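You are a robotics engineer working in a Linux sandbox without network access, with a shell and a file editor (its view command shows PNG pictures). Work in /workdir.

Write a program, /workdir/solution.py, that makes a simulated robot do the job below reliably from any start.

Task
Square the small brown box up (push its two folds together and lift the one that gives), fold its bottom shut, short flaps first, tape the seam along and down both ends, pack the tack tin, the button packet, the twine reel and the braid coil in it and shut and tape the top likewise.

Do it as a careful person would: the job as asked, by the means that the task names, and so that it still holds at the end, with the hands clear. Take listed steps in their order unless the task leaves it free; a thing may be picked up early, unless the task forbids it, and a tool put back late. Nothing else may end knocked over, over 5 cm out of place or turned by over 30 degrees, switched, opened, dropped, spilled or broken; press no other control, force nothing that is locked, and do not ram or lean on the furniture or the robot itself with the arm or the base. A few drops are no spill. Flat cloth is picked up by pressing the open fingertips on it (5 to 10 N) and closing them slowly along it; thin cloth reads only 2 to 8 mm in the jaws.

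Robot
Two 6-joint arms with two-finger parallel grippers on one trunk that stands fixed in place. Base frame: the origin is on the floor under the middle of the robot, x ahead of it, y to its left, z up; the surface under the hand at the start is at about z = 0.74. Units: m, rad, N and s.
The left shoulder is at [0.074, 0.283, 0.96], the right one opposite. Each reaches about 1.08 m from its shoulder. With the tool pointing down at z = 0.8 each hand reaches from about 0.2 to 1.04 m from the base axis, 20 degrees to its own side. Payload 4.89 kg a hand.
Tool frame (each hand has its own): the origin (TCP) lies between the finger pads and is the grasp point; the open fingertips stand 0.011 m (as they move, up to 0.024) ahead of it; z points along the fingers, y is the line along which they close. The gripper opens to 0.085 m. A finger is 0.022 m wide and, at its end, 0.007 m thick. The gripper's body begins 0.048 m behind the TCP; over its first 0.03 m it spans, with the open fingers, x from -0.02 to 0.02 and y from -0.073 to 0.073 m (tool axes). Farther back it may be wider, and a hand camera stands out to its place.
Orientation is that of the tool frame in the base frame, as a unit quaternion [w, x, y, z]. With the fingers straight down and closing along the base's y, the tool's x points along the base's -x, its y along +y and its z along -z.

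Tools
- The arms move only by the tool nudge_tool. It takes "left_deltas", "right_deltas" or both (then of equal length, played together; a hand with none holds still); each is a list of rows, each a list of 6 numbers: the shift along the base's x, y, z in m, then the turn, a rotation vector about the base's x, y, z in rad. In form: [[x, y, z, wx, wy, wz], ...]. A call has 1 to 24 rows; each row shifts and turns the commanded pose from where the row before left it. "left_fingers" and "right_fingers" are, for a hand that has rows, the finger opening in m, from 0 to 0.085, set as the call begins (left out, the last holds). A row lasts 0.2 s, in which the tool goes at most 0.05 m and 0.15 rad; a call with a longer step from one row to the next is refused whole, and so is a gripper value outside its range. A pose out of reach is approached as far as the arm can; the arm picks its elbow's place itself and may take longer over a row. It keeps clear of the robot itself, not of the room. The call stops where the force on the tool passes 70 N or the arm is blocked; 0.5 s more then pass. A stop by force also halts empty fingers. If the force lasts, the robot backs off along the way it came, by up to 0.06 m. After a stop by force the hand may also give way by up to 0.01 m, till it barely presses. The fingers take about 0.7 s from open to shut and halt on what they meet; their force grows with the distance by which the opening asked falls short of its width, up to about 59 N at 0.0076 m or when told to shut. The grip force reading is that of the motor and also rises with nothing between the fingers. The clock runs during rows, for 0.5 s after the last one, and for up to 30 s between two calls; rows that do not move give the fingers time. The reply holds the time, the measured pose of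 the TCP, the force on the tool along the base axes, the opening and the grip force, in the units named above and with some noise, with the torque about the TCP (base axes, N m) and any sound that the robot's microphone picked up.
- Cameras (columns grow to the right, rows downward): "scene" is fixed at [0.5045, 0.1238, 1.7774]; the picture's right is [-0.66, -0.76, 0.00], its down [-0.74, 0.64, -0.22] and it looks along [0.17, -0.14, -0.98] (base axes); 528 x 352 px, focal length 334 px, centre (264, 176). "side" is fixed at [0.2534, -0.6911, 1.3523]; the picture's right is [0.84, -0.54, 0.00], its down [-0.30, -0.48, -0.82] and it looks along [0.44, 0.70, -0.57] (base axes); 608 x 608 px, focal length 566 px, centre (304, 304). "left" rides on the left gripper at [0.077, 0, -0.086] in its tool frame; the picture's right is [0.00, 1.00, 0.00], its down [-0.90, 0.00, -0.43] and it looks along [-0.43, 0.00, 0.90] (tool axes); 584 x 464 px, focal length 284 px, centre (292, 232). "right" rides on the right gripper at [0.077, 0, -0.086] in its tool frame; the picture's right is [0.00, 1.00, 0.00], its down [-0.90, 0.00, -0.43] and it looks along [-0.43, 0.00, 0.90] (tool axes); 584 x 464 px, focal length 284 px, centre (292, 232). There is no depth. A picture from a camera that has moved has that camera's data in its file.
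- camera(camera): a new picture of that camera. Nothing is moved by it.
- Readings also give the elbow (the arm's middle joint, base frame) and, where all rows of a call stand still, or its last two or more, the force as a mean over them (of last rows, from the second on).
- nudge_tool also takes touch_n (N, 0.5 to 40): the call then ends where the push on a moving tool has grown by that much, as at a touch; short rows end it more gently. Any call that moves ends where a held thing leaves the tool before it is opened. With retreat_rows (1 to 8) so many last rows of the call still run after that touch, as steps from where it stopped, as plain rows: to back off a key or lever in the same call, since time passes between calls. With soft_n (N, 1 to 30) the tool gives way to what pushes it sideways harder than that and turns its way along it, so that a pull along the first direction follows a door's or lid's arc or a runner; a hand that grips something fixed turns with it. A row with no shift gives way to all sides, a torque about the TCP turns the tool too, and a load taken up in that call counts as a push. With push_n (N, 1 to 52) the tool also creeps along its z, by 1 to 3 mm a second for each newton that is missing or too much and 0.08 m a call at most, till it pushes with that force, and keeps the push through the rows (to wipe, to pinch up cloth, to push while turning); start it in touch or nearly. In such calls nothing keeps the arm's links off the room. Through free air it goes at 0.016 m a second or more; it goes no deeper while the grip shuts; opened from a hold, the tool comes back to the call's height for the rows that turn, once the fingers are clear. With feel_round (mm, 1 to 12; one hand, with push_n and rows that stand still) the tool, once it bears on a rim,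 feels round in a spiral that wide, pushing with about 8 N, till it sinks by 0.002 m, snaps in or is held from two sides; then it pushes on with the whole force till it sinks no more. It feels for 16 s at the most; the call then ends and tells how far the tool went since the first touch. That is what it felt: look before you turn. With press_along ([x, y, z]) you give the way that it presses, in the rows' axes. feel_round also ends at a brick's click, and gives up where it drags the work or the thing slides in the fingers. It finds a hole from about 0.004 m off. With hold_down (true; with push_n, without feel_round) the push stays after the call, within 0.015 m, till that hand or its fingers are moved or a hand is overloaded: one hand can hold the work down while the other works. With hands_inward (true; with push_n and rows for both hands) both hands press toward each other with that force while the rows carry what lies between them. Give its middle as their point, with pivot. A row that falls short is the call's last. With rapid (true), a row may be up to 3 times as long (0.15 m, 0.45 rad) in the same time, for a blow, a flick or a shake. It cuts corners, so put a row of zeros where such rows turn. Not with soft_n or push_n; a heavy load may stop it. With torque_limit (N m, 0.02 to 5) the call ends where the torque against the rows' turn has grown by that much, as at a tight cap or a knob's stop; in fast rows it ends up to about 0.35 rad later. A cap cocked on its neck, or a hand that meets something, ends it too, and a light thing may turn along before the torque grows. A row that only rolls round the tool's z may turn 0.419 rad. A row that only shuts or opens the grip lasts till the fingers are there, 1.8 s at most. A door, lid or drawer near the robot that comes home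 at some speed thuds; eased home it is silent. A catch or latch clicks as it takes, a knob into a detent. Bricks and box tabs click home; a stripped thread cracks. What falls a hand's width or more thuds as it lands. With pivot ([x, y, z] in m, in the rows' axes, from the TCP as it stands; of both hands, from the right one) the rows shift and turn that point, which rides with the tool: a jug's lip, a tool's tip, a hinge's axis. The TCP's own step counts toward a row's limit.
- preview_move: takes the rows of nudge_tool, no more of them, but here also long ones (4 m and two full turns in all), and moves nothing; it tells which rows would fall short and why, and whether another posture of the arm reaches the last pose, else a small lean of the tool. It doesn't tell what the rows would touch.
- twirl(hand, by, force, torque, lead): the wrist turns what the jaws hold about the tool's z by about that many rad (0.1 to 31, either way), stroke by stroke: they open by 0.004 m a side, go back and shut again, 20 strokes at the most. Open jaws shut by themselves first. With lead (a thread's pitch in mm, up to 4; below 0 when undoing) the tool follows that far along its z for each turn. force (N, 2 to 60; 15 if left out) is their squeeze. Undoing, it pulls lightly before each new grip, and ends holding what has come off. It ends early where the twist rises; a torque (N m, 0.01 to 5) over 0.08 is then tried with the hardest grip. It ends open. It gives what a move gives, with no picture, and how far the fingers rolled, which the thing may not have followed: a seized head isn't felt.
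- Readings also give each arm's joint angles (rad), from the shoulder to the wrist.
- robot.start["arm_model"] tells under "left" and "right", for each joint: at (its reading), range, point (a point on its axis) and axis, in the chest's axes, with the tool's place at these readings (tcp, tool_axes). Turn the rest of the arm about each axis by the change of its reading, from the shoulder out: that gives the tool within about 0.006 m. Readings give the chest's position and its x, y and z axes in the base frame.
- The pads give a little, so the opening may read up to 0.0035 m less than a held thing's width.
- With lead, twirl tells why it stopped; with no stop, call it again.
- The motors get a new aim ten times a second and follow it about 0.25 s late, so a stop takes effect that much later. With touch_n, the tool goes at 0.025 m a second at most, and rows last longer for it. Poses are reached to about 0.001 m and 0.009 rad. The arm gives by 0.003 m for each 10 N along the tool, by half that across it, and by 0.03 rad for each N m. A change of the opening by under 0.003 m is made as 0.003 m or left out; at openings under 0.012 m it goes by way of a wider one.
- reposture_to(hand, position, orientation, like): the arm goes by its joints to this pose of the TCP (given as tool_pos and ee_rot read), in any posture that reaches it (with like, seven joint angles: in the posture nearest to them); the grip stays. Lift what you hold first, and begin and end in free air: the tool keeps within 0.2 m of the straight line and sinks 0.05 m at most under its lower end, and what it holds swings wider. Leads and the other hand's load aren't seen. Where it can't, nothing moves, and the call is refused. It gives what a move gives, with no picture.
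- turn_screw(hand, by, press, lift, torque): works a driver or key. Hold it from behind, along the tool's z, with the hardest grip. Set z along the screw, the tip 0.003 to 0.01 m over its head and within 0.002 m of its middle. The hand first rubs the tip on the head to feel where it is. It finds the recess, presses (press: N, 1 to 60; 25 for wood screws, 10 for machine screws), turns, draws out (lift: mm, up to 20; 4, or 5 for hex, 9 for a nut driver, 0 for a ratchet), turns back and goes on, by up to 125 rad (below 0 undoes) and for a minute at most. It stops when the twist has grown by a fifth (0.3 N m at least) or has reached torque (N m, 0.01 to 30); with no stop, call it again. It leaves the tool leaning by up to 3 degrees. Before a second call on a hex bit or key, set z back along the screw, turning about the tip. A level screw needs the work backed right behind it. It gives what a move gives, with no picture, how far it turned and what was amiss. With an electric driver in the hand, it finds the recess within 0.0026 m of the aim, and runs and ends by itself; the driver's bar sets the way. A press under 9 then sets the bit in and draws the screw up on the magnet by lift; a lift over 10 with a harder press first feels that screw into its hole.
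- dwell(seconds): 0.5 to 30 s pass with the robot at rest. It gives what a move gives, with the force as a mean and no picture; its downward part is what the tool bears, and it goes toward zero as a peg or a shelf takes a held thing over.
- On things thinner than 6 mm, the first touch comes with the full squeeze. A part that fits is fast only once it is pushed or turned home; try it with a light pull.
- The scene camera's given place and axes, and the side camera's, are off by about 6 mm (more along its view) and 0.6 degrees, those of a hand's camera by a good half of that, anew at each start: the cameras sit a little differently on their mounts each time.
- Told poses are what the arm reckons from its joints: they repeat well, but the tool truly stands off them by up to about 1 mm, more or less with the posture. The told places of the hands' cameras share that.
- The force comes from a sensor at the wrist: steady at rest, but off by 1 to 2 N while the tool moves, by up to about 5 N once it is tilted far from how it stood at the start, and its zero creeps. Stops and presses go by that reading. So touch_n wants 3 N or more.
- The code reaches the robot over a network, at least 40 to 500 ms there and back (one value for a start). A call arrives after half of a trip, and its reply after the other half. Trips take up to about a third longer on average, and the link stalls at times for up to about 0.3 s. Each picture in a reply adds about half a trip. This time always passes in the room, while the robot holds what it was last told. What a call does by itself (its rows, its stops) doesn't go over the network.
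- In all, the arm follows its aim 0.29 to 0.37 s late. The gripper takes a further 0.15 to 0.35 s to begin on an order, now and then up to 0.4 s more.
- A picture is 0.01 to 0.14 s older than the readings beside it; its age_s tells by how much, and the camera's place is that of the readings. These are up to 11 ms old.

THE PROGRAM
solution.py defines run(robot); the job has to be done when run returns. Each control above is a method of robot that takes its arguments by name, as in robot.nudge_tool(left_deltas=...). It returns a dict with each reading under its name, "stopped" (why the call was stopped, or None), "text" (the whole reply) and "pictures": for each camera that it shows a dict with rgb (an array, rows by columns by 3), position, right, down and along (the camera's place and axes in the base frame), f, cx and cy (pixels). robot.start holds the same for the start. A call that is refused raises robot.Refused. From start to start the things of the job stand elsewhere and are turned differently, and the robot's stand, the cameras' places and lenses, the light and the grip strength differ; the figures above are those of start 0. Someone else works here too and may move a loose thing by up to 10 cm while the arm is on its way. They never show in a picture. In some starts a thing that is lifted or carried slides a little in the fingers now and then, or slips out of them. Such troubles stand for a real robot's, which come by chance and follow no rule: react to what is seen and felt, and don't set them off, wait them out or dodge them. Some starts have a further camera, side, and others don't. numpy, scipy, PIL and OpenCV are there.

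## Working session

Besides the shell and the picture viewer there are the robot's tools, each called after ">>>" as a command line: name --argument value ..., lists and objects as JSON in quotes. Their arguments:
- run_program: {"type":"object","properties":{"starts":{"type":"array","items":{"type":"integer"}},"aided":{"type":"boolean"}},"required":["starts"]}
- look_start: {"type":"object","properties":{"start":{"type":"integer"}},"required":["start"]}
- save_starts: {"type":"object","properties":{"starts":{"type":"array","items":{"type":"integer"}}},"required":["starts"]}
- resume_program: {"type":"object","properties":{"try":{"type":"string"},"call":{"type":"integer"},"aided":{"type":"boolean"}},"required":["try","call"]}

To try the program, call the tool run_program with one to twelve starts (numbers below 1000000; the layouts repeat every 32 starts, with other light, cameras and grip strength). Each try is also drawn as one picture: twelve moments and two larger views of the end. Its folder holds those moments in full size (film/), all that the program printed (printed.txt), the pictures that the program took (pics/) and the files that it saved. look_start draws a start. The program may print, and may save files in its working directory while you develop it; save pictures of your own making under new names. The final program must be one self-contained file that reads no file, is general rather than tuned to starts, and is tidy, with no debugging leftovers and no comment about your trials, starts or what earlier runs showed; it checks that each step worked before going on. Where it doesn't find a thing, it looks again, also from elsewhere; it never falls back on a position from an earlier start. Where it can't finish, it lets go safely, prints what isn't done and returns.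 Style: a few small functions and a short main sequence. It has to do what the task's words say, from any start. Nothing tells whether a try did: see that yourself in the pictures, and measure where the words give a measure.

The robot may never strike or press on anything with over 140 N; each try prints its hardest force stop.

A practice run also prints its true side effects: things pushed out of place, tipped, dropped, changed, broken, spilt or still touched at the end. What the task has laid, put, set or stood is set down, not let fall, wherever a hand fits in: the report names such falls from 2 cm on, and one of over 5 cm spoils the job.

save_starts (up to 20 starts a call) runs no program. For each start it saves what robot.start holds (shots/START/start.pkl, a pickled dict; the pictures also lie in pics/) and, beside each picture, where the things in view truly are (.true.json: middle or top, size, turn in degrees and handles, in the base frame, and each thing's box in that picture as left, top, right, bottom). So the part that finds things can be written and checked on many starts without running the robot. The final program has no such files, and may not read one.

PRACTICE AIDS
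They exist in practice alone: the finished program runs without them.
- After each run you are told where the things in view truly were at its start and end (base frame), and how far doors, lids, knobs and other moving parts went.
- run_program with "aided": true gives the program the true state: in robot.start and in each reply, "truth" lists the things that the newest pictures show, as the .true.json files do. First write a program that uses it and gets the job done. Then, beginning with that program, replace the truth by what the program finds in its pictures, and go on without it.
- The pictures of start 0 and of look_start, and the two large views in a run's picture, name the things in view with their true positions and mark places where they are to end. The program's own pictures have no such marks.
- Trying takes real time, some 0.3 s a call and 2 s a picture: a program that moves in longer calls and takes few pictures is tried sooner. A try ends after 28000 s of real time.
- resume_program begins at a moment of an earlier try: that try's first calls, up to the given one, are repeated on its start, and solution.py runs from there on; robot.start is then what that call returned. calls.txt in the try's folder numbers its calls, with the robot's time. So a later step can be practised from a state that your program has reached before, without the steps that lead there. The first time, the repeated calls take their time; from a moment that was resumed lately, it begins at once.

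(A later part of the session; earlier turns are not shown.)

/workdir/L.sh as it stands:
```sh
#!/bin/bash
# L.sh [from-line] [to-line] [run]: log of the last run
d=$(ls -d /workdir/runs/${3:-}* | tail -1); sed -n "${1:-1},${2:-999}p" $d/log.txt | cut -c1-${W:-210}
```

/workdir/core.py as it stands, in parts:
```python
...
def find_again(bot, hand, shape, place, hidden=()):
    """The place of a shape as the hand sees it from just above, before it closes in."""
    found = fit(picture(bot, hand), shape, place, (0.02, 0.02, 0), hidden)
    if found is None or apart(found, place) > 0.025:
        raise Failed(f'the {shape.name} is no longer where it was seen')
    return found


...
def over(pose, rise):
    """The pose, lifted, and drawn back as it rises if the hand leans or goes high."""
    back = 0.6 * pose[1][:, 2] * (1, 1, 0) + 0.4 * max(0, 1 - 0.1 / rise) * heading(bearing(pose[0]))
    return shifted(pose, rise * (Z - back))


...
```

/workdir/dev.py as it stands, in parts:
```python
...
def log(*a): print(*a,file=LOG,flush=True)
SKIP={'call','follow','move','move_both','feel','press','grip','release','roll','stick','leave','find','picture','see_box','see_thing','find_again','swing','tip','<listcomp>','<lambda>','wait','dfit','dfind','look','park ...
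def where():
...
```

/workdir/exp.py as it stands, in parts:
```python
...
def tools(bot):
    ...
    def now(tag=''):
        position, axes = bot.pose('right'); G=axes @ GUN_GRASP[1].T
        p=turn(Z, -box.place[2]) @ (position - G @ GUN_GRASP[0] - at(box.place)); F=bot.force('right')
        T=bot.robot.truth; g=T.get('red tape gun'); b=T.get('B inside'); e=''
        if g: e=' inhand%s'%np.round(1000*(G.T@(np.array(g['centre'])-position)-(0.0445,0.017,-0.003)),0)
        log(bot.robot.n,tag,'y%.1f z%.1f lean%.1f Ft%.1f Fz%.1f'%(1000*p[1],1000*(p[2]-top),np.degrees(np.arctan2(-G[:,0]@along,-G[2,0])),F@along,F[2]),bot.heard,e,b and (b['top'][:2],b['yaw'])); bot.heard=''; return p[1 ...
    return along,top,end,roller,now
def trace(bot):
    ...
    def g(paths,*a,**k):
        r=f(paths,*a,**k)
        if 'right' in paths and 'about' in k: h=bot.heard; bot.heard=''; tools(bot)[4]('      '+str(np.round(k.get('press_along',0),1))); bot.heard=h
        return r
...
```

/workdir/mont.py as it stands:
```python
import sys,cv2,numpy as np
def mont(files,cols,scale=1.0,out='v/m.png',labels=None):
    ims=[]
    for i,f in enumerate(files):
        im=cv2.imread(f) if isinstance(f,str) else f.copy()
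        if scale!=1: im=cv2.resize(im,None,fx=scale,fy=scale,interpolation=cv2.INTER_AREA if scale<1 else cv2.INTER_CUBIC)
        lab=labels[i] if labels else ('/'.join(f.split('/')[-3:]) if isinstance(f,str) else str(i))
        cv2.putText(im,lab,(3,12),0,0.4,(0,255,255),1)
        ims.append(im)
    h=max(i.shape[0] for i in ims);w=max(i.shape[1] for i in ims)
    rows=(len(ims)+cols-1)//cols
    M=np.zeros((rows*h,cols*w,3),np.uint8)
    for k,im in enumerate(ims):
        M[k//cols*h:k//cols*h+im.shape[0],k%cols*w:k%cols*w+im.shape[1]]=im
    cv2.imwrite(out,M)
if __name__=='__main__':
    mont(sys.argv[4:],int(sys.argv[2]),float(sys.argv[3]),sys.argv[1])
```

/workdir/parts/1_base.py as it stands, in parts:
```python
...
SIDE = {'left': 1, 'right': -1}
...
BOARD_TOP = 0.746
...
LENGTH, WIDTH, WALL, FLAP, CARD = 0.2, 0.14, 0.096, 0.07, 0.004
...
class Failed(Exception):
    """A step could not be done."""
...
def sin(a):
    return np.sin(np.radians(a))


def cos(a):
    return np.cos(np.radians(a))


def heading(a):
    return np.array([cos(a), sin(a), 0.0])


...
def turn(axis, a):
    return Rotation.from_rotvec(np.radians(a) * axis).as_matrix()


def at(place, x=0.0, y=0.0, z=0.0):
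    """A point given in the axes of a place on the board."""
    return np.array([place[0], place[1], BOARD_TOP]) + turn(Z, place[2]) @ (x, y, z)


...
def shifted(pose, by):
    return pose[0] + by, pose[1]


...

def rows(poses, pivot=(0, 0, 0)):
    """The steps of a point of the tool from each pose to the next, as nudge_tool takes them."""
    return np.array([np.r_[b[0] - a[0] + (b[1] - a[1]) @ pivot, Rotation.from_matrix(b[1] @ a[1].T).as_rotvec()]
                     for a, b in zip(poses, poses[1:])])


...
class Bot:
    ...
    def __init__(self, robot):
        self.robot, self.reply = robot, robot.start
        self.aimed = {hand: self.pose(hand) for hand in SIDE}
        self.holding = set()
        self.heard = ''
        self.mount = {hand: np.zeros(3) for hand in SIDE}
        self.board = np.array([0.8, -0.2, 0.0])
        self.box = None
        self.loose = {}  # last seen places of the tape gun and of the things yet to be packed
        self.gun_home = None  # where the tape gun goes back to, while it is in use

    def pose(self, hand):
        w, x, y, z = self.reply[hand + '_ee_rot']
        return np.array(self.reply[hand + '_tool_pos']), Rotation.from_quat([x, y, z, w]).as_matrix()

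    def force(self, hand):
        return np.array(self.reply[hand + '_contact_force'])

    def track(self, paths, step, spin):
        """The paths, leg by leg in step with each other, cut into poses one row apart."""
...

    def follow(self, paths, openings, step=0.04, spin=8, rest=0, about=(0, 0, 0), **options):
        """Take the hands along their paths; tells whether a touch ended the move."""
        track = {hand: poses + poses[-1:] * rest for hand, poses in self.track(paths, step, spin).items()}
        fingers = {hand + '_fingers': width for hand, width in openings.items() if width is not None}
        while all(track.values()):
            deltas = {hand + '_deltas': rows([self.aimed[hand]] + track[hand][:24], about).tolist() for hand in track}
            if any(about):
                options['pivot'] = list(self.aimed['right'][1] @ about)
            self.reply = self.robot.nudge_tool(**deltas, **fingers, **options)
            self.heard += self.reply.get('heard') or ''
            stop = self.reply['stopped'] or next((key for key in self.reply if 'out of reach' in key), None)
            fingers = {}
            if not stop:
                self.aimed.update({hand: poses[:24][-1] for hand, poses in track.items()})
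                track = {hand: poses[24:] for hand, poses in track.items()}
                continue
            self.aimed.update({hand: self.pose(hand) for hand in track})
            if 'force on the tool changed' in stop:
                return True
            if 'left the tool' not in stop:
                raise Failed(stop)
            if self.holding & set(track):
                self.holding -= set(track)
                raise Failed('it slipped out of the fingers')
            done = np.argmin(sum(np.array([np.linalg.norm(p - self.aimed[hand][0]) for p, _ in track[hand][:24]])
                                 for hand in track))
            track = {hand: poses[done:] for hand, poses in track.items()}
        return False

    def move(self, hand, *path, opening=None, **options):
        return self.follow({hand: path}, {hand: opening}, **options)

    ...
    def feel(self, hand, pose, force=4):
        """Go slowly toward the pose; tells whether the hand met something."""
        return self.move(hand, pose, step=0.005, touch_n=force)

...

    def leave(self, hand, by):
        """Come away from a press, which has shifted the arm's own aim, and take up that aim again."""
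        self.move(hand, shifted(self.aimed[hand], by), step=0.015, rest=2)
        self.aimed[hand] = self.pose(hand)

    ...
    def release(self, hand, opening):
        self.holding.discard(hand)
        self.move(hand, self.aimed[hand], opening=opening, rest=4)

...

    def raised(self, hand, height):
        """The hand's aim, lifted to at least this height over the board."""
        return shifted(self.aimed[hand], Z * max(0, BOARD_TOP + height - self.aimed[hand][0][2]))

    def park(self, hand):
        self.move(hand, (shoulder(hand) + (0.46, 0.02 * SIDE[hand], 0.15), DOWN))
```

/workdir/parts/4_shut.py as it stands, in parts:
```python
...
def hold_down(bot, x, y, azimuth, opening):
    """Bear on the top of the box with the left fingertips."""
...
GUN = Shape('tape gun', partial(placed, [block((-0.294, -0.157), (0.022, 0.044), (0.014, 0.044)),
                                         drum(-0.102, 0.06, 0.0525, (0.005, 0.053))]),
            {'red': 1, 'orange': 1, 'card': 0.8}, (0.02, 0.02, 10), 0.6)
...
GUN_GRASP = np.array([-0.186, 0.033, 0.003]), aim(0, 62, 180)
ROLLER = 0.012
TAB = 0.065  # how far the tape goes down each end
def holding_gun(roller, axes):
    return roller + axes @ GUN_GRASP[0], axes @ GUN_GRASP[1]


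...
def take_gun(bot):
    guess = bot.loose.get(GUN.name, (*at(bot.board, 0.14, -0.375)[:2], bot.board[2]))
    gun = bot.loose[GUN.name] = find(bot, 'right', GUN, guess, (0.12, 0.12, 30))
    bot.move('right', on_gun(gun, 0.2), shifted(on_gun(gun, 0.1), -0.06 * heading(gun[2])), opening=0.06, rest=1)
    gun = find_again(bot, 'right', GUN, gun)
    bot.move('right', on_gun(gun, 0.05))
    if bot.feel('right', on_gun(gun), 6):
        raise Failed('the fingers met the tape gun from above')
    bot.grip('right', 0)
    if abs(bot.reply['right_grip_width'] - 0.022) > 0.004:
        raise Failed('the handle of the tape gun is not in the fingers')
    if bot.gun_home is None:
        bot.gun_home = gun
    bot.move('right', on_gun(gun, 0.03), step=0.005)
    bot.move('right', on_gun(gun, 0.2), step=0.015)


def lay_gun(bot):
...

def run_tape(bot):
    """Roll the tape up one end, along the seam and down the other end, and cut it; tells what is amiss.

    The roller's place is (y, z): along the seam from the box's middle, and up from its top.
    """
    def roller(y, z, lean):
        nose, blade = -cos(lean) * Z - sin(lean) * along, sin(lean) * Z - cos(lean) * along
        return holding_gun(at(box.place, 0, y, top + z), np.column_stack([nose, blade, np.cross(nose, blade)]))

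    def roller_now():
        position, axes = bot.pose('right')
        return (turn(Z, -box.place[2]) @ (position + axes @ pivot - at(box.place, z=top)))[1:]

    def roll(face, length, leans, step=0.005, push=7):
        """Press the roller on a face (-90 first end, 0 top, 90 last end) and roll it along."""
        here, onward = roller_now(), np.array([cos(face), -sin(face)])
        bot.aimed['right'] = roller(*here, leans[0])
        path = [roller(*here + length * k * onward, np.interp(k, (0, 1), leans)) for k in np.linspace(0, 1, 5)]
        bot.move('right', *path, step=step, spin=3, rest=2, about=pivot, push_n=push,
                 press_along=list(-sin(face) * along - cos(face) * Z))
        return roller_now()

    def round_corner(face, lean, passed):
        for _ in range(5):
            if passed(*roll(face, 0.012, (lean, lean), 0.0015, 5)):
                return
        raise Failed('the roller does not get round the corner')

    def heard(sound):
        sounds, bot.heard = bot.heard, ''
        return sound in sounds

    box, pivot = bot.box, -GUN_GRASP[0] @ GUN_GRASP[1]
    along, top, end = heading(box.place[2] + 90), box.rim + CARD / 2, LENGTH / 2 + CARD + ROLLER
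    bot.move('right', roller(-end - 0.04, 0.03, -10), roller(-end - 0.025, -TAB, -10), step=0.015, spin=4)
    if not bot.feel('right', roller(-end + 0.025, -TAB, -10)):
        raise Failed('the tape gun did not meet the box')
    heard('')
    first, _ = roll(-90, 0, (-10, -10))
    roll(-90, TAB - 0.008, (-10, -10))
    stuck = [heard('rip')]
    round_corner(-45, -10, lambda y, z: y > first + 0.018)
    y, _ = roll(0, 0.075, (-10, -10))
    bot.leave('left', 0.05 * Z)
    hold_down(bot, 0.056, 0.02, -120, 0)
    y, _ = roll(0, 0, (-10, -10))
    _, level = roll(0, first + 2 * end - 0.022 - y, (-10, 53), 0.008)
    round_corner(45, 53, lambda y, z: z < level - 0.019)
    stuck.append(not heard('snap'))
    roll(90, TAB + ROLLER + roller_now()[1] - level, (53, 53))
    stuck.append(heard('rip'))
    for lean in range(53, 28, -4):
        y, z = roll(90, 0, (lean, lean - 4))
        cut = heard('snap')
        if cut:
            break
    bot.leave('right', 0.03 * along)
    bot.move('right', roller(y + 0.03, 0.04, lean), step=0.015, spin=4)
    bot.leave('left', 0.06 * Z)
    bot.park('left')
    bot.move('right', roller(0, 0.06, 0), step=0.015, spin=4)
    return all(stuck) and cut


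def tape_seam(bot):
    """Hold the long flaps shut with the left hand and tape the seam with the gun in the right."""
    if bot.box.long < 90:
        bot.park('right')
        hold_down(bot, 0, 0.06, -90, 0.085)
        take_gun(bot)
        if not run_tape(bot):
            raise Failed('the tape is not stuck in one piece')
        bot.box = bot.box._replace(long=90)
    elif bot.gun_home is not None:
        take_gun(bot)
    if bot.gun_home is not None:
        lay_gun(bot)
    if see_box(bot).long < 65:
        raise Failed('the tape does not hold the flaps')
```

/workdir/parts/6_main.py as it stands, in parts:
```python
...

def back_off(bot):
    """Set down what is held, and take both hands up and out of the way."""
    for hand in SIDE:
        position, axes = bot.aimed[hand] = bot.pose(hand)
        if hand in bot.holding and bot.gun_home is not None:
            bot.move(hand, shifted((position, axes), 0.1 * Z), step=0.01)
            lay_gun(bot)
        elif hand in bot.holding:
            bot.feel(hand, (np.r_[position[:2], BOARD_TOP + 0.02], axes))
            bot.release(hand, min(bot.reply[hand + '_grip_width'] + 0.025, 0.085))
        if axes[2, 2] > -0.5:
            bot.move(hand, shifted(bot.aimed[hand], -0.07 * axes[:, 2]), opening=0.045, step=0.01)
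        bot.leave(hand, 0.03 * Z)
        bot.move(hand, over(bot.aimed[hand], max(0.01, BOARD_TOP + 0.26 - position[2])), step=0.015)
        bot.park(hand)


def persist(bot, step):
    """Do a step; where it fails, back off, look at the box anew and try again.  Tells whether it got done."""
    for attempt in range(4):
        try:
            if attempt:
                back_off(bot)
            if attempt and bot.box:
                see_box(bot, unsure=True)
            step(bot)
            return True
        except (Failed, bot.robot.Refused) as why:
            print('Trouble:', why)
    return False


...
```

```bash
cd /workdir; W=130 ./L.sh 111 260 | grep -v "^[0-9]* t[0-9]* g:17 |r .*gun" | head -90; python3 mont.py v/a.png 3 0.9 runs/041_start5/fit03.jpg runs/041_start5/fit06.jpg runs/041_start5/film/0[89]*.png runs/041_start5/film/1[01]*.png
```

```text
164       [-0.9  0.5 -0. ] y-113.4 z-11.4 lean-7.8 Ft-6.1 Fz-6.8   inhand[ 3.  1. -2.] ([0.663, -0.228], -30.0)
165       [-0.6  0.4 -0.7] y-107.3 z-5.4 lean-6.6 Ft-9.5 Fz-6.5   inhand[ 3.  2. -2.] ([0.662, -0.228], -30.0)
166       [-0.6  0.4 -0.7] y-99.9 z2.3 lean-6.3 Ft-10.4 Fz-7.3   inhand[ 2.  4. -2.] ([0.662, -0.227], -30.0)
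167       [-0.6  0.4 -0.7] y-88.4 z17.5 lean-7.8 Ft-7.4 Fz1.2   inhand[ 2.  4. -1.] ([0.663, -0.228], -30.0)
168       [ 0. -0. -1.] y-2.8 z15.6 lean-10.7 Ft-0.1 Fz2.5   inhand[ 5. -0. -0.] ([0.663, -0.228], -30.0)
169 t473 g:17 |l [.608 -.191 .969] F[1 -1 -2]
170 t475 g:17 |l [.67 -.155 1.01] F[0 -2 -1] w0.0 g35
171 t477 g:17 |l [.67 -.155 .943] F[1 -1 -1]
172 t480 g:17 |l [.67 -.155 .939] F[0 -1 18]
173 t482 g:17 |r [.726 -.261 1.107] F[1 0 3]
173       [ 0. -0. -1.] y-2.4 z15.5 lean-10.7 Ft-0.6 Fz3.1   inhand[ 6. -0. -1.] ([0.663, -0.228], -30.0)
175       [ 0. -0. -1.] y91.1 z13.6 lean54.0 Ft0.2 Fz-1.5   inhand[4. 0. 1.] ([0.663, -0.228], -30.0)
176       [ 0.6 -0.4 -0.7] y95.1 z11.1 lean55.5 Ft-0.2 Fz4.3   inhand[4. 1. 1.] ([0.663, -0.228], -30.0)
177       [ 0.6 -0.4 -0.7] y103.1 z7.8 lean56.4 Ft-1.4 Fz6.1   inhand[3. 3. 1.] ([0.663, -0.228], -30.0)
178       [ 0.6 -0.4 -0.7] y125.2 z-10.9 lean52.5 Ft2.2 Fz-6.7   inhand[ 3. -0.  1.] ([0.663, -0.228], -30.0)
179       [ 0.9 -0.5 -0. ] y118.3 z-66.6 lean51.6 Ft4.1 Fz-6.0   inhand[ 4. -0.  1.] ([0.663, -0.228], -30.0)
180       [ 0.9 -0.5 -0. ] y117.5 z-63.2 lean48.8 Ft2.2 Fz-6.2   inhand[ 3. -1.  1.] ([0.663, -0.228], -30.0)
181       [ 0.9 -0.5 -0. ] y118.8 z-62.9 lean45.1 Ft1.0 Fz-6.5   inhand[ 3. -0.  1.] ([0.663, -0.228], -30.0)
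182       [ 0.9 -0.5 -0. ] y119.0 z-62.5 lean40.8 Ft5.2 Fz-4.1   inhand[ 4. -0.  1.] ([0.663, -0.228], -30.0)
183       [ 0.9 -0.5 -0. ] y123.7 z-63.3 lean36.7 Ft4.0 Fz-4.5   inhand[ 4. -0.  1.] ([0.664, -0.228], -30.0)
184       [ 0.9 -0.5 -0. ] y128.3 z-62.4 lean32.6 Ft2.9 Fz-5.4   inhand[3. 0. 1.] ([0.664, -0.228], -30.0)
185       [ 0.9 -0.5 -0. ] y133.0 z-62.4 lean28.9 Ft3.9 Fz-4.0   inhand[ 4. -0.  1.] ([0.664, -0.228], -30.0)
186       [ 0.9 -0.5 -0. ] y138.1 z-62.5 lean25.0 Ft4.1 Fz-3.0   inhand[3. 0. 1.] ([0.664, -0.228], -30.0)
189 t527 g:17 |l [.67 -.155 .988] F[1 -1 -2]
190 t531 g:17 |l [.519 .439 1.11] F[0 0 0]
!! Trouble: the tape is not stuck in one piece
192 t537 g:17 |l [.52 .44 1.14] F[0 0 0]
193 t538 g:17 |l [.52 .439 1.15] F[0 0 0]
194 t539 g:17 |l [.52 .44 1.111] F[0 0 1]
201 t565 g:17 |r [.684 -.622 .978] F[0 0 -1]
202 t567 g:17 |r [.652 -.675 1.011] F[0 0 -1] w45.6 g0
203 t569 g:17 |r [.652 -.675 1.041] F[0 0 -1]
204 t570 g:17 |r [.649 -.674 1.051] F[0 -1 -1]
205 t576 g:17 |r [.52 -.44 1.111] F[1 0 -1]
206 t578 g:17 |r [.537 -.267 1.166] F[0 0 -2]
207 cam
   FIT6 box [0.665, -0.227, 59.531, 82.938] q=0.84 err[1 1]
208 t580 g:17 |r [.52 -.439 1.111] F[0 0 -1]
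209 t586 g:17 |l [.609 -.192 1.002] F[0 -1 -2] w85.2 g0
210 t589 g:17 |l [.608 -.192 .935] F[0 -1 -1]
211 t591 g:17 |l [.608 -.192 .929] F[0 0 18]
212 t594 g:17 |r [.569 -.563 1.106] F[0 0 -1]
213 cam
   FIT7 tape gun [0.876, -0.668, -3.344] q=0.81
214 t600 g:17 |r [.653 -.62 .913] F[0 0 -1] w60.4 g0
215 t601 g:17 |r [.632 -.619 .879] F[0 0 -1]
216 cam
   FIT8 tape gun [0.871, -0.674, -5.219] q=0.71
217 t604 g:17 |r [.689 -.623 .83] F[-1 -1 -1]
218 t607 g:17 |r [.688 -.624 .78] F[1 0 -1]
219 t610 g:17 |r [.688 -.623 .78] F[0 0 -1] w22.0 g47
226 t635 g:17 |r [.815 -.317 1.03] F[5 -2 -6]
226       [-0.9  0.5 -0. ] y-115.6 z-64.4 lean-8.2 Ft-4.8 Fz-5.7   inhand[ 3.  1. -2.] ([0.664, -0.228], -30.0)
227       [-0.9  0.5 -0. ] y-114.2 z-8.2 lean-7.9 Ft-5.2 Fz-7.2   inhand[ 3.  1. -3.] ([0.663, -0.228], -30.0)
228       [-0.6  0.4 -0.7] y-108.9 z-2.3 lean-6.5 Ft-10.0 Fz-6.5   inhand[ 3.  2. -2.] ([0.662, -0.228], -30.0)
229       [-0.6  0.4 -0.7] y-97.1 z12.5 lean-7.6 Ft-7.6 Fz2.6   inhand[ 3.  3. -1.] ([0.663, -0.228], -30.0)
230       [ 0. -0. -1.] y-37.5 z14.1 lean-3.5 Ft-16.1 Fz5.5   inhand[-7. 15. -2.] ([0.662, -0.228], -30.0)
231 t653 g:17 |l [.608 -.192 .969] F[1 -1 -1] in[.573 -.165 .907]/37/0 gun[.742 -.268 1.057]/170/86
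232 t654 g:17 |l [.669 -.156 1.01] F[1 -1 -1] w0.0 g25
233 t656 g:17 |l [.669 -.156 .943] F[1 -1 -1]
234 t659 g:17 |l [.67 -.156 .932] F[1 0 17]
235       [ 0. -0. -1.] y-16.1 z-8.6 lean-9.2 Ft-1.2 Fz-5.7   inhand[ 2.  0. -0.] ([0.573, -0.165], -53.0)
237       [ 0. -0. -1.] y94.4 z-19.1 lean54.6 Ft1.0 Fz0.3   inhand[-1. 10.  4.] ([0.568, -0.16], -53.0)
238       [ 0.6 -0.4 -0.7] y98.3 z-20.2 lean56.5 Ft-0.2 Fz5.1   inhand[-0. 10.  3.] ([0.568, -0.16], -53.0)
239       [ 0.6 -0.4 -0.7] y107.1 z-22.1 lean57.7 Ft-1.6 Fz8.0   inhand[-1. 10.  4.] ([0.568, -0.16], -53.0)
240       [ 0.6 -0.4 -0.7] y119.3 z-26.5 lean57.6 Ft-1.6 Fz8.9   inhand[-2. 11.  4.] ([0.568, -0.16], -54.0)
241       [ 0.6 -0.4 -0.7] y131.9 z-29.9 lean57.8 Ft-2.1 Fz8.8   inhand[-2. 12.  4.] ([0.568, -0.16], -54.0)
242       [ 0.6 -0.4 -0.7] y144.5 z-33.6 lean58.0 Ft-1.8 Fz9.0   inhand[-2. 13.  4.] ([0.568, -0.16], -54.0)
!! Trouble: the roller does not get round the corner
243 t691 g:17 |l [.669 -.156 .95] F[1 -1 -2]
244 t693 g:17 |l [.655 -.13 1.025] F[1 -1 -1]
245 t697 g:17 |l [.52 .44 1.109] F[0 0 1]
253 t726 g:17 |r [.69 -.624 .978] F[2 -1 -1]
254 t728 g:17 |r [.635 -.663 .996] F[1 -1 -1] w45.6 g0
255 t730 g:17 |r [.635 -.663 1.026] F[1 -2 -1]
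256 t730 g:17 |r [.632 -.662 1.036] F[0 -1 -1]
257 t736 g:17 |r [.52 -.44 1.111] F[0 -1 0]
258 t738 g:17 |r [.536 -.267 1.166] F[0 -2 -1]
259 cam
   FIT9 box [0.94, 0.018, 117.188, 82.938] q=0.10 err[549  45] NONE
260 t742 g:17 |r [.59 -.216 1.185] F[0 -2 0]
261 cam
   FIT10 box [0.96, -0.397, 59.531, 71.875] q=0.00 err[ 569 -370] NONE
262 t746 g:17 |r [.534 -.347 1.144] F[1 0 -2]
263 cam
   FIT11 box [0.932, 0.066, 126.562, 82.938] q=0.11 err[541  93] NONE
!! Trouble: the box is not to be seen
!! Not done: tape the bottom
264 t749 g:17 |l [.52 .44 1.139] F[0 0 0]
265 t750 g:17 |l [.52 .44 1.149] F[0 0 0]
```

View /workdir/v/a.png

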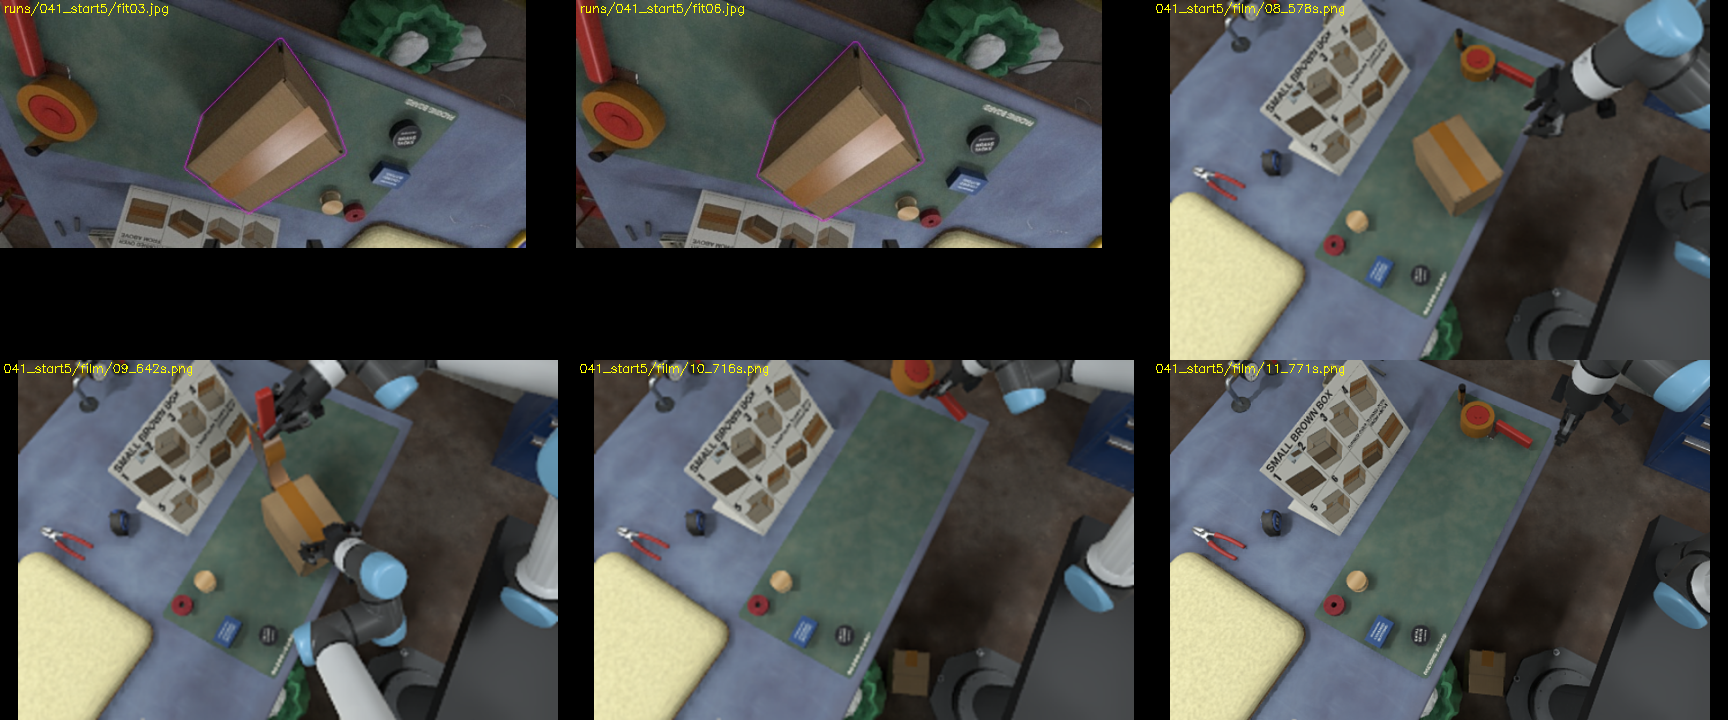

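```bash
cd /workdir
python3 - <<'E'
p='parts/1_base.py'; s=open(p).read()
s=s.replace('''def rows(poses, pivot=(0, 0, 0)):
    """The steps of a point of the tool from each pose to the next, as nudge_tool takes them."""
    return np.array([np.r_[b[0] - a[0] + (b[1] - a[1]) @ pivot, Rotation.from_matrix(b[1] @ a[1].T).as_rotvec()]
''','''def rows(poses):
    """The steps from each pose to the next, as nudge_tool takes them."""
    return np.array([np.r_[b[0] - a[0], Rotation.from_matrix(b[1] @ a[1].T).as_rotvec()]
''')
s=s.replace('''rest=0, about=(0, 0, 0), **options):''','''rest=0, **options):''')
s=s.replace('''            deltas = {hand + '_deltas': rows([self.aimed[hand]] + track[hand][:24], about).tolist() for hand in track}
            if any(about):
                options['pivot'] = list(self.aimed['right'][1] @ about)
''','''            deltas = {hand + '_deltas': rows([self.aimed[hand]] + track[hand][:24]).tolist() for hand in track}
''')
s=s.replace('''    def leave(self, hand, by):
        """Come away from a press, which has shifted the arm's own aim, and take up that aim again."""
        self.move(hand, shifted(self.aimed[hand], by), step=0.015, rest=2)
''','''    def leave(self, hand, by, step=0.015):
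        """Come away from a press, which has shifted the arm's own aim, and take up that aim again."""
        self.move(hand, shifted(self.aimed[hand], by), step=step, rest=2)
''')
s=s.replace('''    def raised(self, hand, height):
        """The hand's aim, lifted to at least this height over the board."""
        return shifted(self.aimed[hand], Z * max(0, BOARD_TOP + height - self.aimed[hand][0][2]))

''','''    def heard(self, sound):
        """Whether this sound came since the last time of asking."""
        sounds, self.sounds = self.sounds, ''
        return sound in sounds

''')
s=s.replace("self.heard = ''","self.sounds = ''").replace("self.heard +=","self.sounds +=")
open(p,'w').write(s)
p='parts/4_shut.py'; s=open(p).read()
a=s.index('def run_tape'); b=s.index('def tape_seam')
s=s[:a]+'''def run_tape(bot):
    """Roll the tape up one end, along the seam and down the other end, and cut it.

    The roller's place is (y, z): along the seam from the box's middle, and up from its top.
    Tells whether the tape was heard to come off its roll on every face, and to part only at the cut.
    """
    def roller(y, z, lean):
        nose, blade = -cos(lean) * Z - sin(lean) * along, sin(lean) * Z - cos(lean) * along
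        return holding_gun(at(box.place, 0, y, top + z), np.column_stack([nose, blade, np.cross(nose, blade)]))

    def roller_now():
        position, axes = bot.pose('right')
        return (turn(Z, -box.place[2]) @ (position - axes @ GUN_GRASP[1].T @ GUN_GRASP[0] - at(box.place, z=top)))[1:]

    def go(*path, step=0.006):
        bot.move('right', *[roller(*point) for point in path], step=step, spin=4)

    def roll(toward, way):
        """Press the roller toward a face and roll it along; gives the place where it stands then."""
        press, free = dict(push_n=8, press_along=list(toward)), bot.force('right')
        bot.move('right', bot.aimed['right'], rest=14, **press)
        if (free - bot.force('right')) @ toward < 3:
            raise Failed('the roller does not bear on the box')
        bot.move('right', shifted(bot.aimed['right'], way), step=0.005, rest=1, **press)
        if (free - bot.force('right')) @ way > 7 * np.linalg.norm(way):
            raise Failed('the roller is caught')
        whole.append('snap' not in bot.sounds and bot.heard('rip'))
        return roller_now()

    box, whole = bot.box, []
    along, top, end = heading(box.place[2] + 90), box.rim + CARD / 2, LENGTH / 2 + CARD + ROLLER
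    go((-end - 0.04, 0.03, -10), (-end - 0.025, -TAB, -10), step=0.015)
    if not bot.feel('right', roller(-end + 0.025, -TAB, -10)):
        raise Failed('the tape gun did not meet the box')
    middle, bot.sounds = roller_now()[0] + end - 0.001, ''
    roll(along, (TAB - 0.005) * Z)
    bot.leave('right', 0.022 * Z, step=0.004)
    while bot.feel('right', roller(middle - end + 0.018, roller_now()[1], -10), 3):
        bot.leave('right', 0.006 * Z)
        if roller_now()[1] > 0.045:
            raise Failed('the roller does not get over the edge')
    y, level = roll(-Z, 0.095 * along)
    slid = level - ROLLER  # how far the gun stands out of the fingers beyond the grasp
    bot.leave('right', 0.007 * Z)
    bot.leave('left', 0.05 * Z)
    hold_down(bot, 0.056, 0.02, -120, 0)
    go(*[(y + slid * (sin(lean) + sin(10)), ROLLER + slid * cos(lean) + 0.003, lean) for lean in range(-10, 54, 9)],
       step=0.015)
    far = middle + end + slid
    roll(-Z, (far - 0.017 - roller_now()[0]) * along)
    bot.leave('right', 0.018 * along, step=0.004)
    go((far + 0.005, 0, 53), (far + 0.004, slid * cos(53) - 0.009, 53))
    y, z = roll(-along, -(TAB - 0.009) * Z)
    bot.aimed['right'] = roller(y, z, 53)
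    for lean in (41, 37, 33):
        go((y - 0.001, z, lean))
        cut = bot.heard('snap')
        if cut:
            break
    bot.leave('right', 0.03 * along)
    go((far + 0.03, 0.04, lean), step=0.015)
    bot.leave('left', 0.06 * Z)
    bot.park('left')
    go((0, 0.06, 0), step=0.015)
    return all(whole) and cut


'''+s[b:]
s=s.replace("""    gun = find_again(bot, 'right', GUN, gun)
""","""    find_again(bot, 'right', GUN, gun)
""")
open(p,'w').write(s)
p='parts/6_main.py'; s=open(p).read()
a=s.index('def back_off'); b=s.index('def persist')
s=s[:a]+'''def back_off(bot):
    """Set down what is held, and take both hands up and out of the way."""
    for hand in ('right', 'left'):
        position, axes = bot.aimed[hand] = bot.pose(hand)
        if hand in bot.holding and bot.gun_home is None:
            bot.feel(hand, (np.r_[position[:2], BOARD_TOP + 0.02], axes))
            bot.release(hand, min(bot.reply[hand + '_grip_width'] + 0.025, 0.085))
        if axes[2, 2] > -0.5 and hand not in bot.holding:
            bot.move(hand, shifted(bot.aimed[hand], -0.07 * axes[:, 2]), opening=0.045, step=0.01)
        bot.leave(hand, Z * (0.1 if hand in bot.holding else 0.03))
    for hand in SIDE:
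        if hand in bot.holding:
            lay_gun(bot)
        bot.move(hand, over(bot.aimed[hand], max(0.01, BOARD_TOP + 0.29 - bot.aimed[hand][0][2])), step=0.015)
        bot.park(hand)


'''+s[b:]
open(p,'w').write(s)
E
sed -i "s/bot.heard/bot.sounds/g" exp.py; sed -i "s/if 'right' in paths and 'about' in k:/if 'right' in paths and sys._getframe(2).f_code.co_name in('go','roll','leave','feel') and bot.gun_home is not None:/" exp.py; sed -i "s/SKIP={'call'/SKIP={'g','go','call'/" dev.py; ./build.sh; cat mock.py | head -70
```

```text
"""offline run of core.py on ideal things: reach, joint limits, clearances per step"""
import sys,re,numpy as np,kin,lay
from scipy.spatial.transform import Rotation as Rot
src=open('/workdir/core.py').read()
src=re.sub(r"raise Failed\((?!f'the \{thing.shape.name\} is out|stop)",'str(',src)
G={}; exec(compile(src,'core','exec'),G); A=np.array
SKIP={'nudge_tool','follow','move','move_both','feel','press','grip','release','roll','<listcomp>','<lambda>','find','stick','leave','swing','tip','persist','look','<dictcomp>','attempt','retry','again'}
class Robot:
    def __init__(s):
        s.P={'left':(A([0.65,0.35,1.0]),G['DOWN']),'right':(A([0.65,-0.25,1.0]),G['DOWN'])}; s.w={'left':.085,'right':.085}; s.start=s.rep(); s.W={}; s.pts=None; s.n=0; s.t=0
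    def rep(s):
        r={'stopped':None,'heard':'rip snap','pictures':{k:dict(rgb=np.zeros((9,9,3)),position=np.zeros(3)) for k in('left','right','scene')},'time_s':0}
        for h,(p,R) in s.P.items():
            q=Rot.from_matrix(R).as_quat(); r[h+'_tool_pos']=p; r[h+'_ee_rot']=[q[3],*q[:3]]; r[h+'_contact_force']=[0,0,0]; r[h+'_grip_width']=s.w[h]; r[h+'_grip_force']=20
        return r
    def camera(s,camera): s.t+=2; return s.rep()
    def dwell(s,seconds): s.t+=seconds; return s.rep()
    def nudge_tool(s,**a):
        f=sys._getframe(1); names=[]
        while f and f.f_code.co_name!='run':
            if f.f_code.co_name not in SKIP: names.append(f.f_code.co_name+(':%d'%f.f_lineno if not names else ''))
            f=f.f_back
        tag='<'.join(names[:2]); s.n+=1
        n=len(next(v for k,v in a.items() if 'deltas' in k)); assert n<=24; s.t+=0.2*n+0.8
        for i in range(n):
            for h in s.P:
                if h+'_deltas' in a:
                    d=A(a[h+'_deltas'][i]); assert np.linalg.norm(d[:3])<=0.05 and np.linalg.norm(d[3:])<=0.15,(tag,d)
                    s.P[h]=(s.P[h][0]+d[:3],Rot.from_rotvec(d[3:]).as_matrix()@s.P[h][1])
            if i%2 and i<n-1: continue
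            K={h:kin.ik(h,*s.P[h]) for h in s.P}
            def note(k,v,x=''):
                if v>s.W.get((tag,k),(-9,))[0]: s.W[(tag,k)]=(v,x)
            for h,k in K.items():
                if h+'_deltas' not in a: continue
                q=k['q']; h=h[0]
                note(h+'L',k['L']-0.809); note(h+'j4',q[2]-2.8); note(h+'j5',max(q[3]-4.72,-1.1-q[3])); note(h+'j7',abs(q[5])-3.0); note(h+'j6',abs(q[4]-1.571)-1.25)
                v,x=kin.low(k,s.edge); note(h+'low',0.02-v,x)
                if s.pts is not None and not any(w in tag for w in('stand_up','lay_on_end','slide_box')):
                    for nm,(p,e,r) in kin.caps(k).items():
                        X=p+(e-p)*np.linspace(0,1,6)[:,None]; note(h+'box',0.0-(np.linalg.norm(X[:,None]-s.pts,axis=2).min()-r),nm)
            g=kin.gap(K['left'],K['right']); note('gap',0.02-g[0],g[1]+'/'+g[2])
        return s.rep()
def layout(i):
    t=lay.truth(i); T={3:(0.884,-0.312),12:(0.871,-0.306)}
    b=T[i] if i in T else t['packing board']['centre'][:2]
    try: f=lay.flat(t); f=A([*(f[:2]+0.07*G['heading'](np.degrees(f[2])+90)[:2]),np.degrees(f[2])])
    except: f=A([b[0]-0.005,b[1]+0.07,0])
    return A([*b,0.]),f,{n:A([*t[n]['centre'][:2],t[n]['yaw']]) for n in lay.ITEMS}
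def run(i):
    board,flat,items=layout(i); r=Robot(); r.edge=board[0]-0.2; first=[1]
    def mfit(pic,shape,guess,spread,hidden=()):
        g=A(guess,float)
        if shape.name=='board': return board
        if shape.name=='flat box' and first: first.pop(); g[:3]=flat; r.flat=flat
        if shape.name=='flat box': g[:3]=flat
        if shape.name in items: g=items.pop(shape.name)
        B=shape.model(*g)
        if shape.name=='box':
            r.pts=None
            if len(B)>1:
                bx=r.bot.box; P=[G['at'](bx.place,x,y,z) for x in np.linspace(-.074,.074,7) for y in np.linspace(-.104,.104,9) for z in np.linspace(0,bx.rim,9) if abs(x)>.07 or abs(y)>.1]
                for b in B[1:]:
                    e=sorted([b[1]-b[0],b[2]-b[0],b[4]-b[0]],key=np.linalg.norm); P+=[b[0]+e[0]/2+e[1]*u+e[2]*v for u in np.linspace(0,1,6) for v in np.linspace(0,1,14)]
                r.pts=A(P)
        return g
    def mpic(bot,camera): r.bot=bot; r.t+=2
    G['fit']=mfit; G['picture']=mpic; r.Refused=KeyError
    try: G['run'](r)
    except G['Failed'] as e: print(i,'FAILED',e)
```

```bash
cd /workdir; sed -i "s/SKIP={'nudge_tool',/SKIP={'nudge_tool','go',/" mock.py; python3 mock.py 5 16 3 11 | grep  'tape\|gun\|calls\|FAIL\|back' | cut -c1-200
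```

```text
calls 312 time 1050.4000000000003
hold_down:710<tape_seam                lbox   n=4 0.005@16:kn 0.005@11:kn 0.005@5:kn
hold_down:711<tape_seam                lbox   n=4 0.005@16:kn 0.005@11:kn 0.005@5:kn
```

>>> resume_program --try "037_start5" --call 80 --aided true

```text
start 5: the program ran to its end; ended at 777 s after 198 calls; force stops 0; side effects: trim carton back bottom is still touched; trim carton front bottom is still touched; trim gun is still touched; picture: runs/042_start5/film.png
truly, at the start (base frame, m): small brown box middle [0.725, -0.21, 0.748], turned -90.0 degrees; tack tin middle [0.617, 0.068, 0.761], turned 115.0 degrees; small brown box inside top [0.683, -0.21, 0.819], turned -90.0 degrees; button packet middle [0.72, 0.11, 0.761], turned -90.0 degrees; twine reel middle [0.845, 0.021, 0.765], turned 82.0 degrees; braid coil middle [0.867, 0.107, 0.758], turned -62.0 degrees; small brown box back wall middle [0.725, -0.35, 0.757], turned to 178.0 degrees (shut 90.0, open 0.0); small brown box back bottom flap middle [0.641, -0.35, 0.757], turned to 0.0 degrees (shut 90.0, open 0.0); small brown box back top flap middle [0.809, -0.35, 0.757], turned to 0.0 degrees (shut 90.0, open 0.0); packing board middle [0.73, -0.28, 0.743], turned -90.0 degrees; red tape gun middle [0.728, -0.605, 0.775], turned 0.0 degrees; small brown box front bottom flap middle [0.641, -0.21, 0.748], turned to 0.0 degrees (shut 90.0, open 0.0); small brown box left wall middle [0.725, -0.18, 0.754], turned to 2.0 degrees (shut 90.0, open 0.0); small brown box left bottom flap middle [0.645, -0.18, 0.754], turned to 0.0 degrees (shut 90.0, open 0.0); small brown box front top flap middle [0.809, -0.21, 0.748], turned to 0.0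 degrees (shut 90.0, open 0.0); small brown box left top flap middle [0.805, -0.18, 0.754], turned to 0.0 degrees (shut 90.0, open 0.0)
truly, at the end (base frame, m): small brown box middle [0.721, -0.331, 0.865], turned -12.0 degrees; tack tin middle [0.617, 0.068, 0.761], turned 115.0 degrees; small brown box inside top [0.736, -0.261, 0.907], turned -12.0 degrees; button packet middle [0.72, 0.11, 0.761], turned -90.0 degrees; twine reel middle [0.845, 0.021, 0.765], turned 82.0 degrees; braid coil middle [0.867, 0.107, 0.758], turned -62.0 degrees; small brown box left bottom flap middle [0.669, -0.245, 0.909], turned to 90.0 degrees (shut 90.0, open 0.0); red tape gun middle [0.949, -0.308, 1.091], turned 169.0 degrees; small brown box left wall middle [0.633, -0.239, 0.865], turned to 92.2 degrees (shut 90.0, open 0.0); small brown box back bottom flap middle [0.738, -0.224, 0.913], turned to 90.3 degrees (shut 90.0, open 0.0); small brown box front bottom flap middle [0.729, -0.296, 0.913], turned to 90.3 degrees (shut 90.0, open 0.0); small brown box back wall middle [0.745, -0.189, 0.865], turned to 87.8 degrees (shut 90.0, open 0.0); small brown box right bottom flap middle [0.798, -0.275, 0.909], turned to 90.0 degrees (shut 90.0, open 0.0); small brown box left top flap middle [0.633, -0.239, 0.785], turned to 0.0 degrees (shut 90.0, open 0.0); small brown box back top flap middle [0.745, -0.189, 0.781], turned to 0.1 degrees (shut 90.0, open 0.0); small brown box front top flap middle [0.721, -0.331, 0.781], turned to 0.6 degrees (shut 90.0, open 0.0)
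truly, parts that move: small brown box back wall turns from 90 (shut) to 0 (open) degrees: 178 at the start, 87.4 to 178 on the way, 87.8 at the end; small brown box back bottom flap turns from 90 (shut) to 0 (open) degrees: 0 at the start, 0 to 90.4 on the way, 90.3 at the end; small brown box back top flap turns from 90 (shut) to 0 (open) degrees: 0 at the start, -0.4 to 1.2 on the way, 0.1 at the end; small brown box front bottom flap turns from 90 (shut) to 0 (open) degrees: 0 at the start, 0 to 90.4 on the way, 90.3 at the end; small brown box left wall turns from 90 (shut) to 0 (open) degrees: 2 at the start, 2 to 92.6 on the way, 92.2 at the end; small brown box left bottom flap turns from 90 (shut) to 0 (open) degrees: 0 at the start, 0 to 91.3 on the way, 90 at the end; small brown box front top flap turns from 90 (shut) to 0 (open) degrees: 0 at the start, -0.4 to 2.1 on the way, 0.6 at the end; small brown box left top flap turns from 90 (shut) to 0 (open) degrees: 0 at the start, 0 to 0 on the way, 0 at the end
Trouble: the tape is not stuck in one piece
Trouble: the tape is not stuck in one piece
Trouble: the tape is not stuck in one piece
Trouble: right hand out of reach, approached as far as the arm can
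Not done: tape the bottom
EXC Failed('right hand out of reach, approached as far as the arm can')
```

```bash
cd /workdir; W=130 ./L.sh 1 90 | grep -v "^[0-9]* t[0-9]* run_tape.*|r [^A-Z]*F[^A-Z]*$"
```

```text
== step 4 tape the bottom from call 80
81 t222 tape_seam:830 |r [.52 -.44 1.11] F[0 0 0] in[.665 -.229 .907]/60/0
82 t226 hold_down:709 |l [.609 -.193 1.] F[1 -1 -2] w85.2 g0
83 t228 hold_down:710 |l [.609 -.193 .938] F[1 -1 8] kb=72 fb=74
84 t230 hold_down:711 |l [.61 -.193 .928] F[3 -3 16] kb=90 fb=90
85 t232 take_gun:736 |r [.566 -.558 1.106] F[0 0 -1]
86 cam
   FIT1 tape gun [0.871, -0.655, -0.062] q=0.81
87 t238 take_gun:737 |r [.626 -.621 .878] F[0 0 -1] w60.0 g0
88 t239 take_gun:737 |r [.625 -.621 .878] F[0 0 -1]
89 cam
   FIT2 tape gun [0.867, -0.66, -1.625] q=0.70
90 t241 take_gun:739 |r [.686 -.62 .828] F[-1 1 -1]
91 t244 take_gun:740 |r [.685 -.621 .779] F[0 -1 0]
92 t247 take_gun:742 |r [.686 -.62 .779] F[-1 -2 0] w22.0 g47
93 t249 take_gun:747 |r [.685 -.62 .808] F[0 -1 -6] gun[.727 -.603 .787]/0/1
94 t252 take_gun:748 |r [.685 -.621 .979] F[0 -1 -5] gun[.727 -.604 .958]/0/0
97       0 y-140.0 z-63.9 lean-10.0 Ft0.9 Fz-5.9   inhand[ -2.  -0. -19.] ([0.665, -0.228], -29.0)
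98 t270 run_tape:792 |r [.818 -.321 1.03] F[0 0 -6] TOUCH gun[.838 -.307 .985]/147/90
98       0 y-114.9 z-63.8 lean-9.3 Ft0.3 Fz-6.1   inhand[ -2.   0. -19.] ([0.665, -0.228], -29.0)
99       [-0.9  0.5  0. ] y-113.5 z-65.0 lean-7.8 Ft-6.3 Fz-5.7   inhand[ -3.   0. -18.] ([0.665, -0.228], -29.0)
100       [-0.9  0.5  0. ] y-112.1 z-6.2 lean-7.5 Ft-6.2 Fz-6.6   inhand[ -3.   0. -18.] ([0.664, -0.228], -29.0)
101       0 y-102.0 z18.4 lean-9.9 Ft1.0 Fz-5.9   inhand[ -3.   1. -19.] ([0.664, -0.228], -29.0)
102       0 y-98.4 z17.9 lean-10.0 Ft-0.1 Fz-5.4   inhand[ -3.   1. -19.] ([0.664, -0.228], -29.0)
103       [-0. -0. -1.] y-99.3 z8.5 lean-9.8 Ft-1.8 Fz2.1   inhand[ -3.   1. -19.] ([0.664, -0.228], -29.0)
104       [-0. -0. -1.] y-1.7 z8.9 lean-10.5 Ft-1.2 Fz3.5   inhand[ -3.   1. -19.] ([0.664, -0.228], -29.0)
105       0 y-3.7 z11.7 lean-9.9 Ft0.7 Fz-6.1   inhand[ -3.   0. -18.] ([0.664, -0.228], -29.0)
106 t292 run_tape:804 |l [.609 -.193 .952] F[1 -1 -2] STOP stopped in row 3 (left hand): the held thing left the tool; the command
107 t293 run_tape:804 |l [.61 -.194 .978] F[1 -1 -2] gun[.743 -.251 1.061]/147/90
108 t295 hold_down:709 |l [.671 -.155 1.011] F[1 -1 -2] w0.0 g37
109 t297 hold_down:710 |l [.671 -.155 .943] F[1 -1 -1]
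110 t300 hold_down:711 |l [.671 -.155 .94] F[-1 -1 17]
111       0 y-2.4 z11.3 lean52.3 Ft2.0 Fz-6.9   inhand[ -2.   0. -19.] ([0.664, -0.228], -29.0)
112       [-0. -0. -1.] y-8.1 z9.2 lean54.7 Ft2.3 Fz3.3   inhand[ -3.   1. -18.] ([0.664, -0.228], -29.0)
113       [-0. -0. -1.] y88.9 z6.5 lean55.2 Ft0.7 Fz1.6   inhand[  5.   3. -15.] ([0.664, -0.23], -30.0)
114       0 y106.1 z6.0 lean55.1 Ft0.3 Fz1.4   inhand[  5.   3. -15.] ([0.664, -0.23], -30.0)
115       0 y124.1 z-19.8 lean50.2 Ft1.2 Fz-5.6   inhand[  7.   0. -14.] ([0.67, -0.234], -30.0)
116       [ 0.9 -0.5 -0. ] y114.9 z-21.5 lean49.4 Ft4.7 Fz-5.7   inhand[  6.  -0. -15.] ([0.671, -0.234], -30.0)
117       [ 0.9 -0.5 -0. ] y113.7 z-77.7 lean49.4 Ft7.4 Fz-4.3   inhand[  6.  -0. -14.] ([0.671, -0.234], -30.0)
118       0 y120.1 z-73.3 lean37.0 Ft21.7 Fz2.9   inhand[  6.  -0. -15.] ([0.682, -0.235], -27.0)
119       0 y122.1 z-71.7 lean33.0 Ft24.3 Fz6.3   inhand[  6.   0. -14.] ([0.682, -0.235], -27.0)
120       0 y123.1 z-69.7 lean28.9 Ft26.7 Fz11.0   inhand[  6.  -0. -13.] ([0.682, -0.235], -27.0)
121       0 y139.1 z-73.2 lean30.6 Ft0.8 Fz-5.9   inhand[  6.  -0. -13.] ([0.682, -0.235], -27.0)
122       0 y142.8 z40.7 lean33.0 Ft1.2 Fz-5.7   inhand[  6.   1. -13.] ([0.682, -0.235], -27.0)
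123 t336 run_tape:821 |l [.67 -.155 .988] F[1 -1 -2] in[.685 -.237 .907]/67/0 kb=53
124 t340 run_tape:822 |l [.52 .44 1.11] F[0 0 0]
125       0 y-0.4 z60.8 lean0.1 Ft0.7 Fz-7.1   inhand[  6.  -0. -13.] ([0.727, -0.26], -15.0)
!! Trouble: the tape is not stuck in one piece
126 t347 back_off:990 |r [.694 -.247 1.262] F[-1 0 -7] gun[.717 -.242 1.211]/-121/73
126       0 y-0.6 z160.4 lean0.1 Ft1.1 Fz-7.4   inhand[  6.   0. -13.] ([0.727, -0.26], -15.0)
127 t348 back_off:990 |l [.52 .439 1.14] F[0 0 0]
128 t349 back_off:994 |l [.52 .44 1.15] F[0 0 0]
129 t351 back_off:995 |l [.52 .44 1.111] F[0 0 0]
130 t356 lay_gun:753 |r [.692 -.399 1.146] F[0 0 -5] gun[.679 -.366 1.103]/130/49
131 t362 lay_gun:753 |r [.688 -.55 1.031] F[0 0 -5] gun[.719 -.507 1.013]/45/24
132 t367 lay_gun:753 |r [.688 -.619 .804] F[1 0 -1] gun[.738 -.602 .78]/0/7
133 t368 lay_gun:754 |r [.687 -.619 .803] F[1 -1 0] TOUCH
133       0 y-394.3 z-114.5 lean90.3 Ft-1.4 Fz0.5   inhand[  6.   0. -21.] ([0.727, -0.26], -15.0)
134 t371 lay_gun:755 |r [.687 -.619 .803] F[-1 0 -1] w60.4 g0 gun[.739 -.602 .775]/0/0
135 t373 lay_gun:757 |r [.686 -.621 .978] F[0 0 -2]
136 t374 back_off:994 |r [.669 -.621 1.036] F[0 0 -1]
137 t380 back_off:995 |r [.52 -.438 1.11] F[0 -2 0]
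138 t382 persist:1005 |r [.538 -.266 1.184] F[0 -1 0]
139 cam
   FIT3 box [0.724, -0.258, 74.062, 43.562] q=0.75 err[-3  2]
140 t385 persist:1005 |r [.594 -.288 1.187] F[0 0 -1]
141 cam
```

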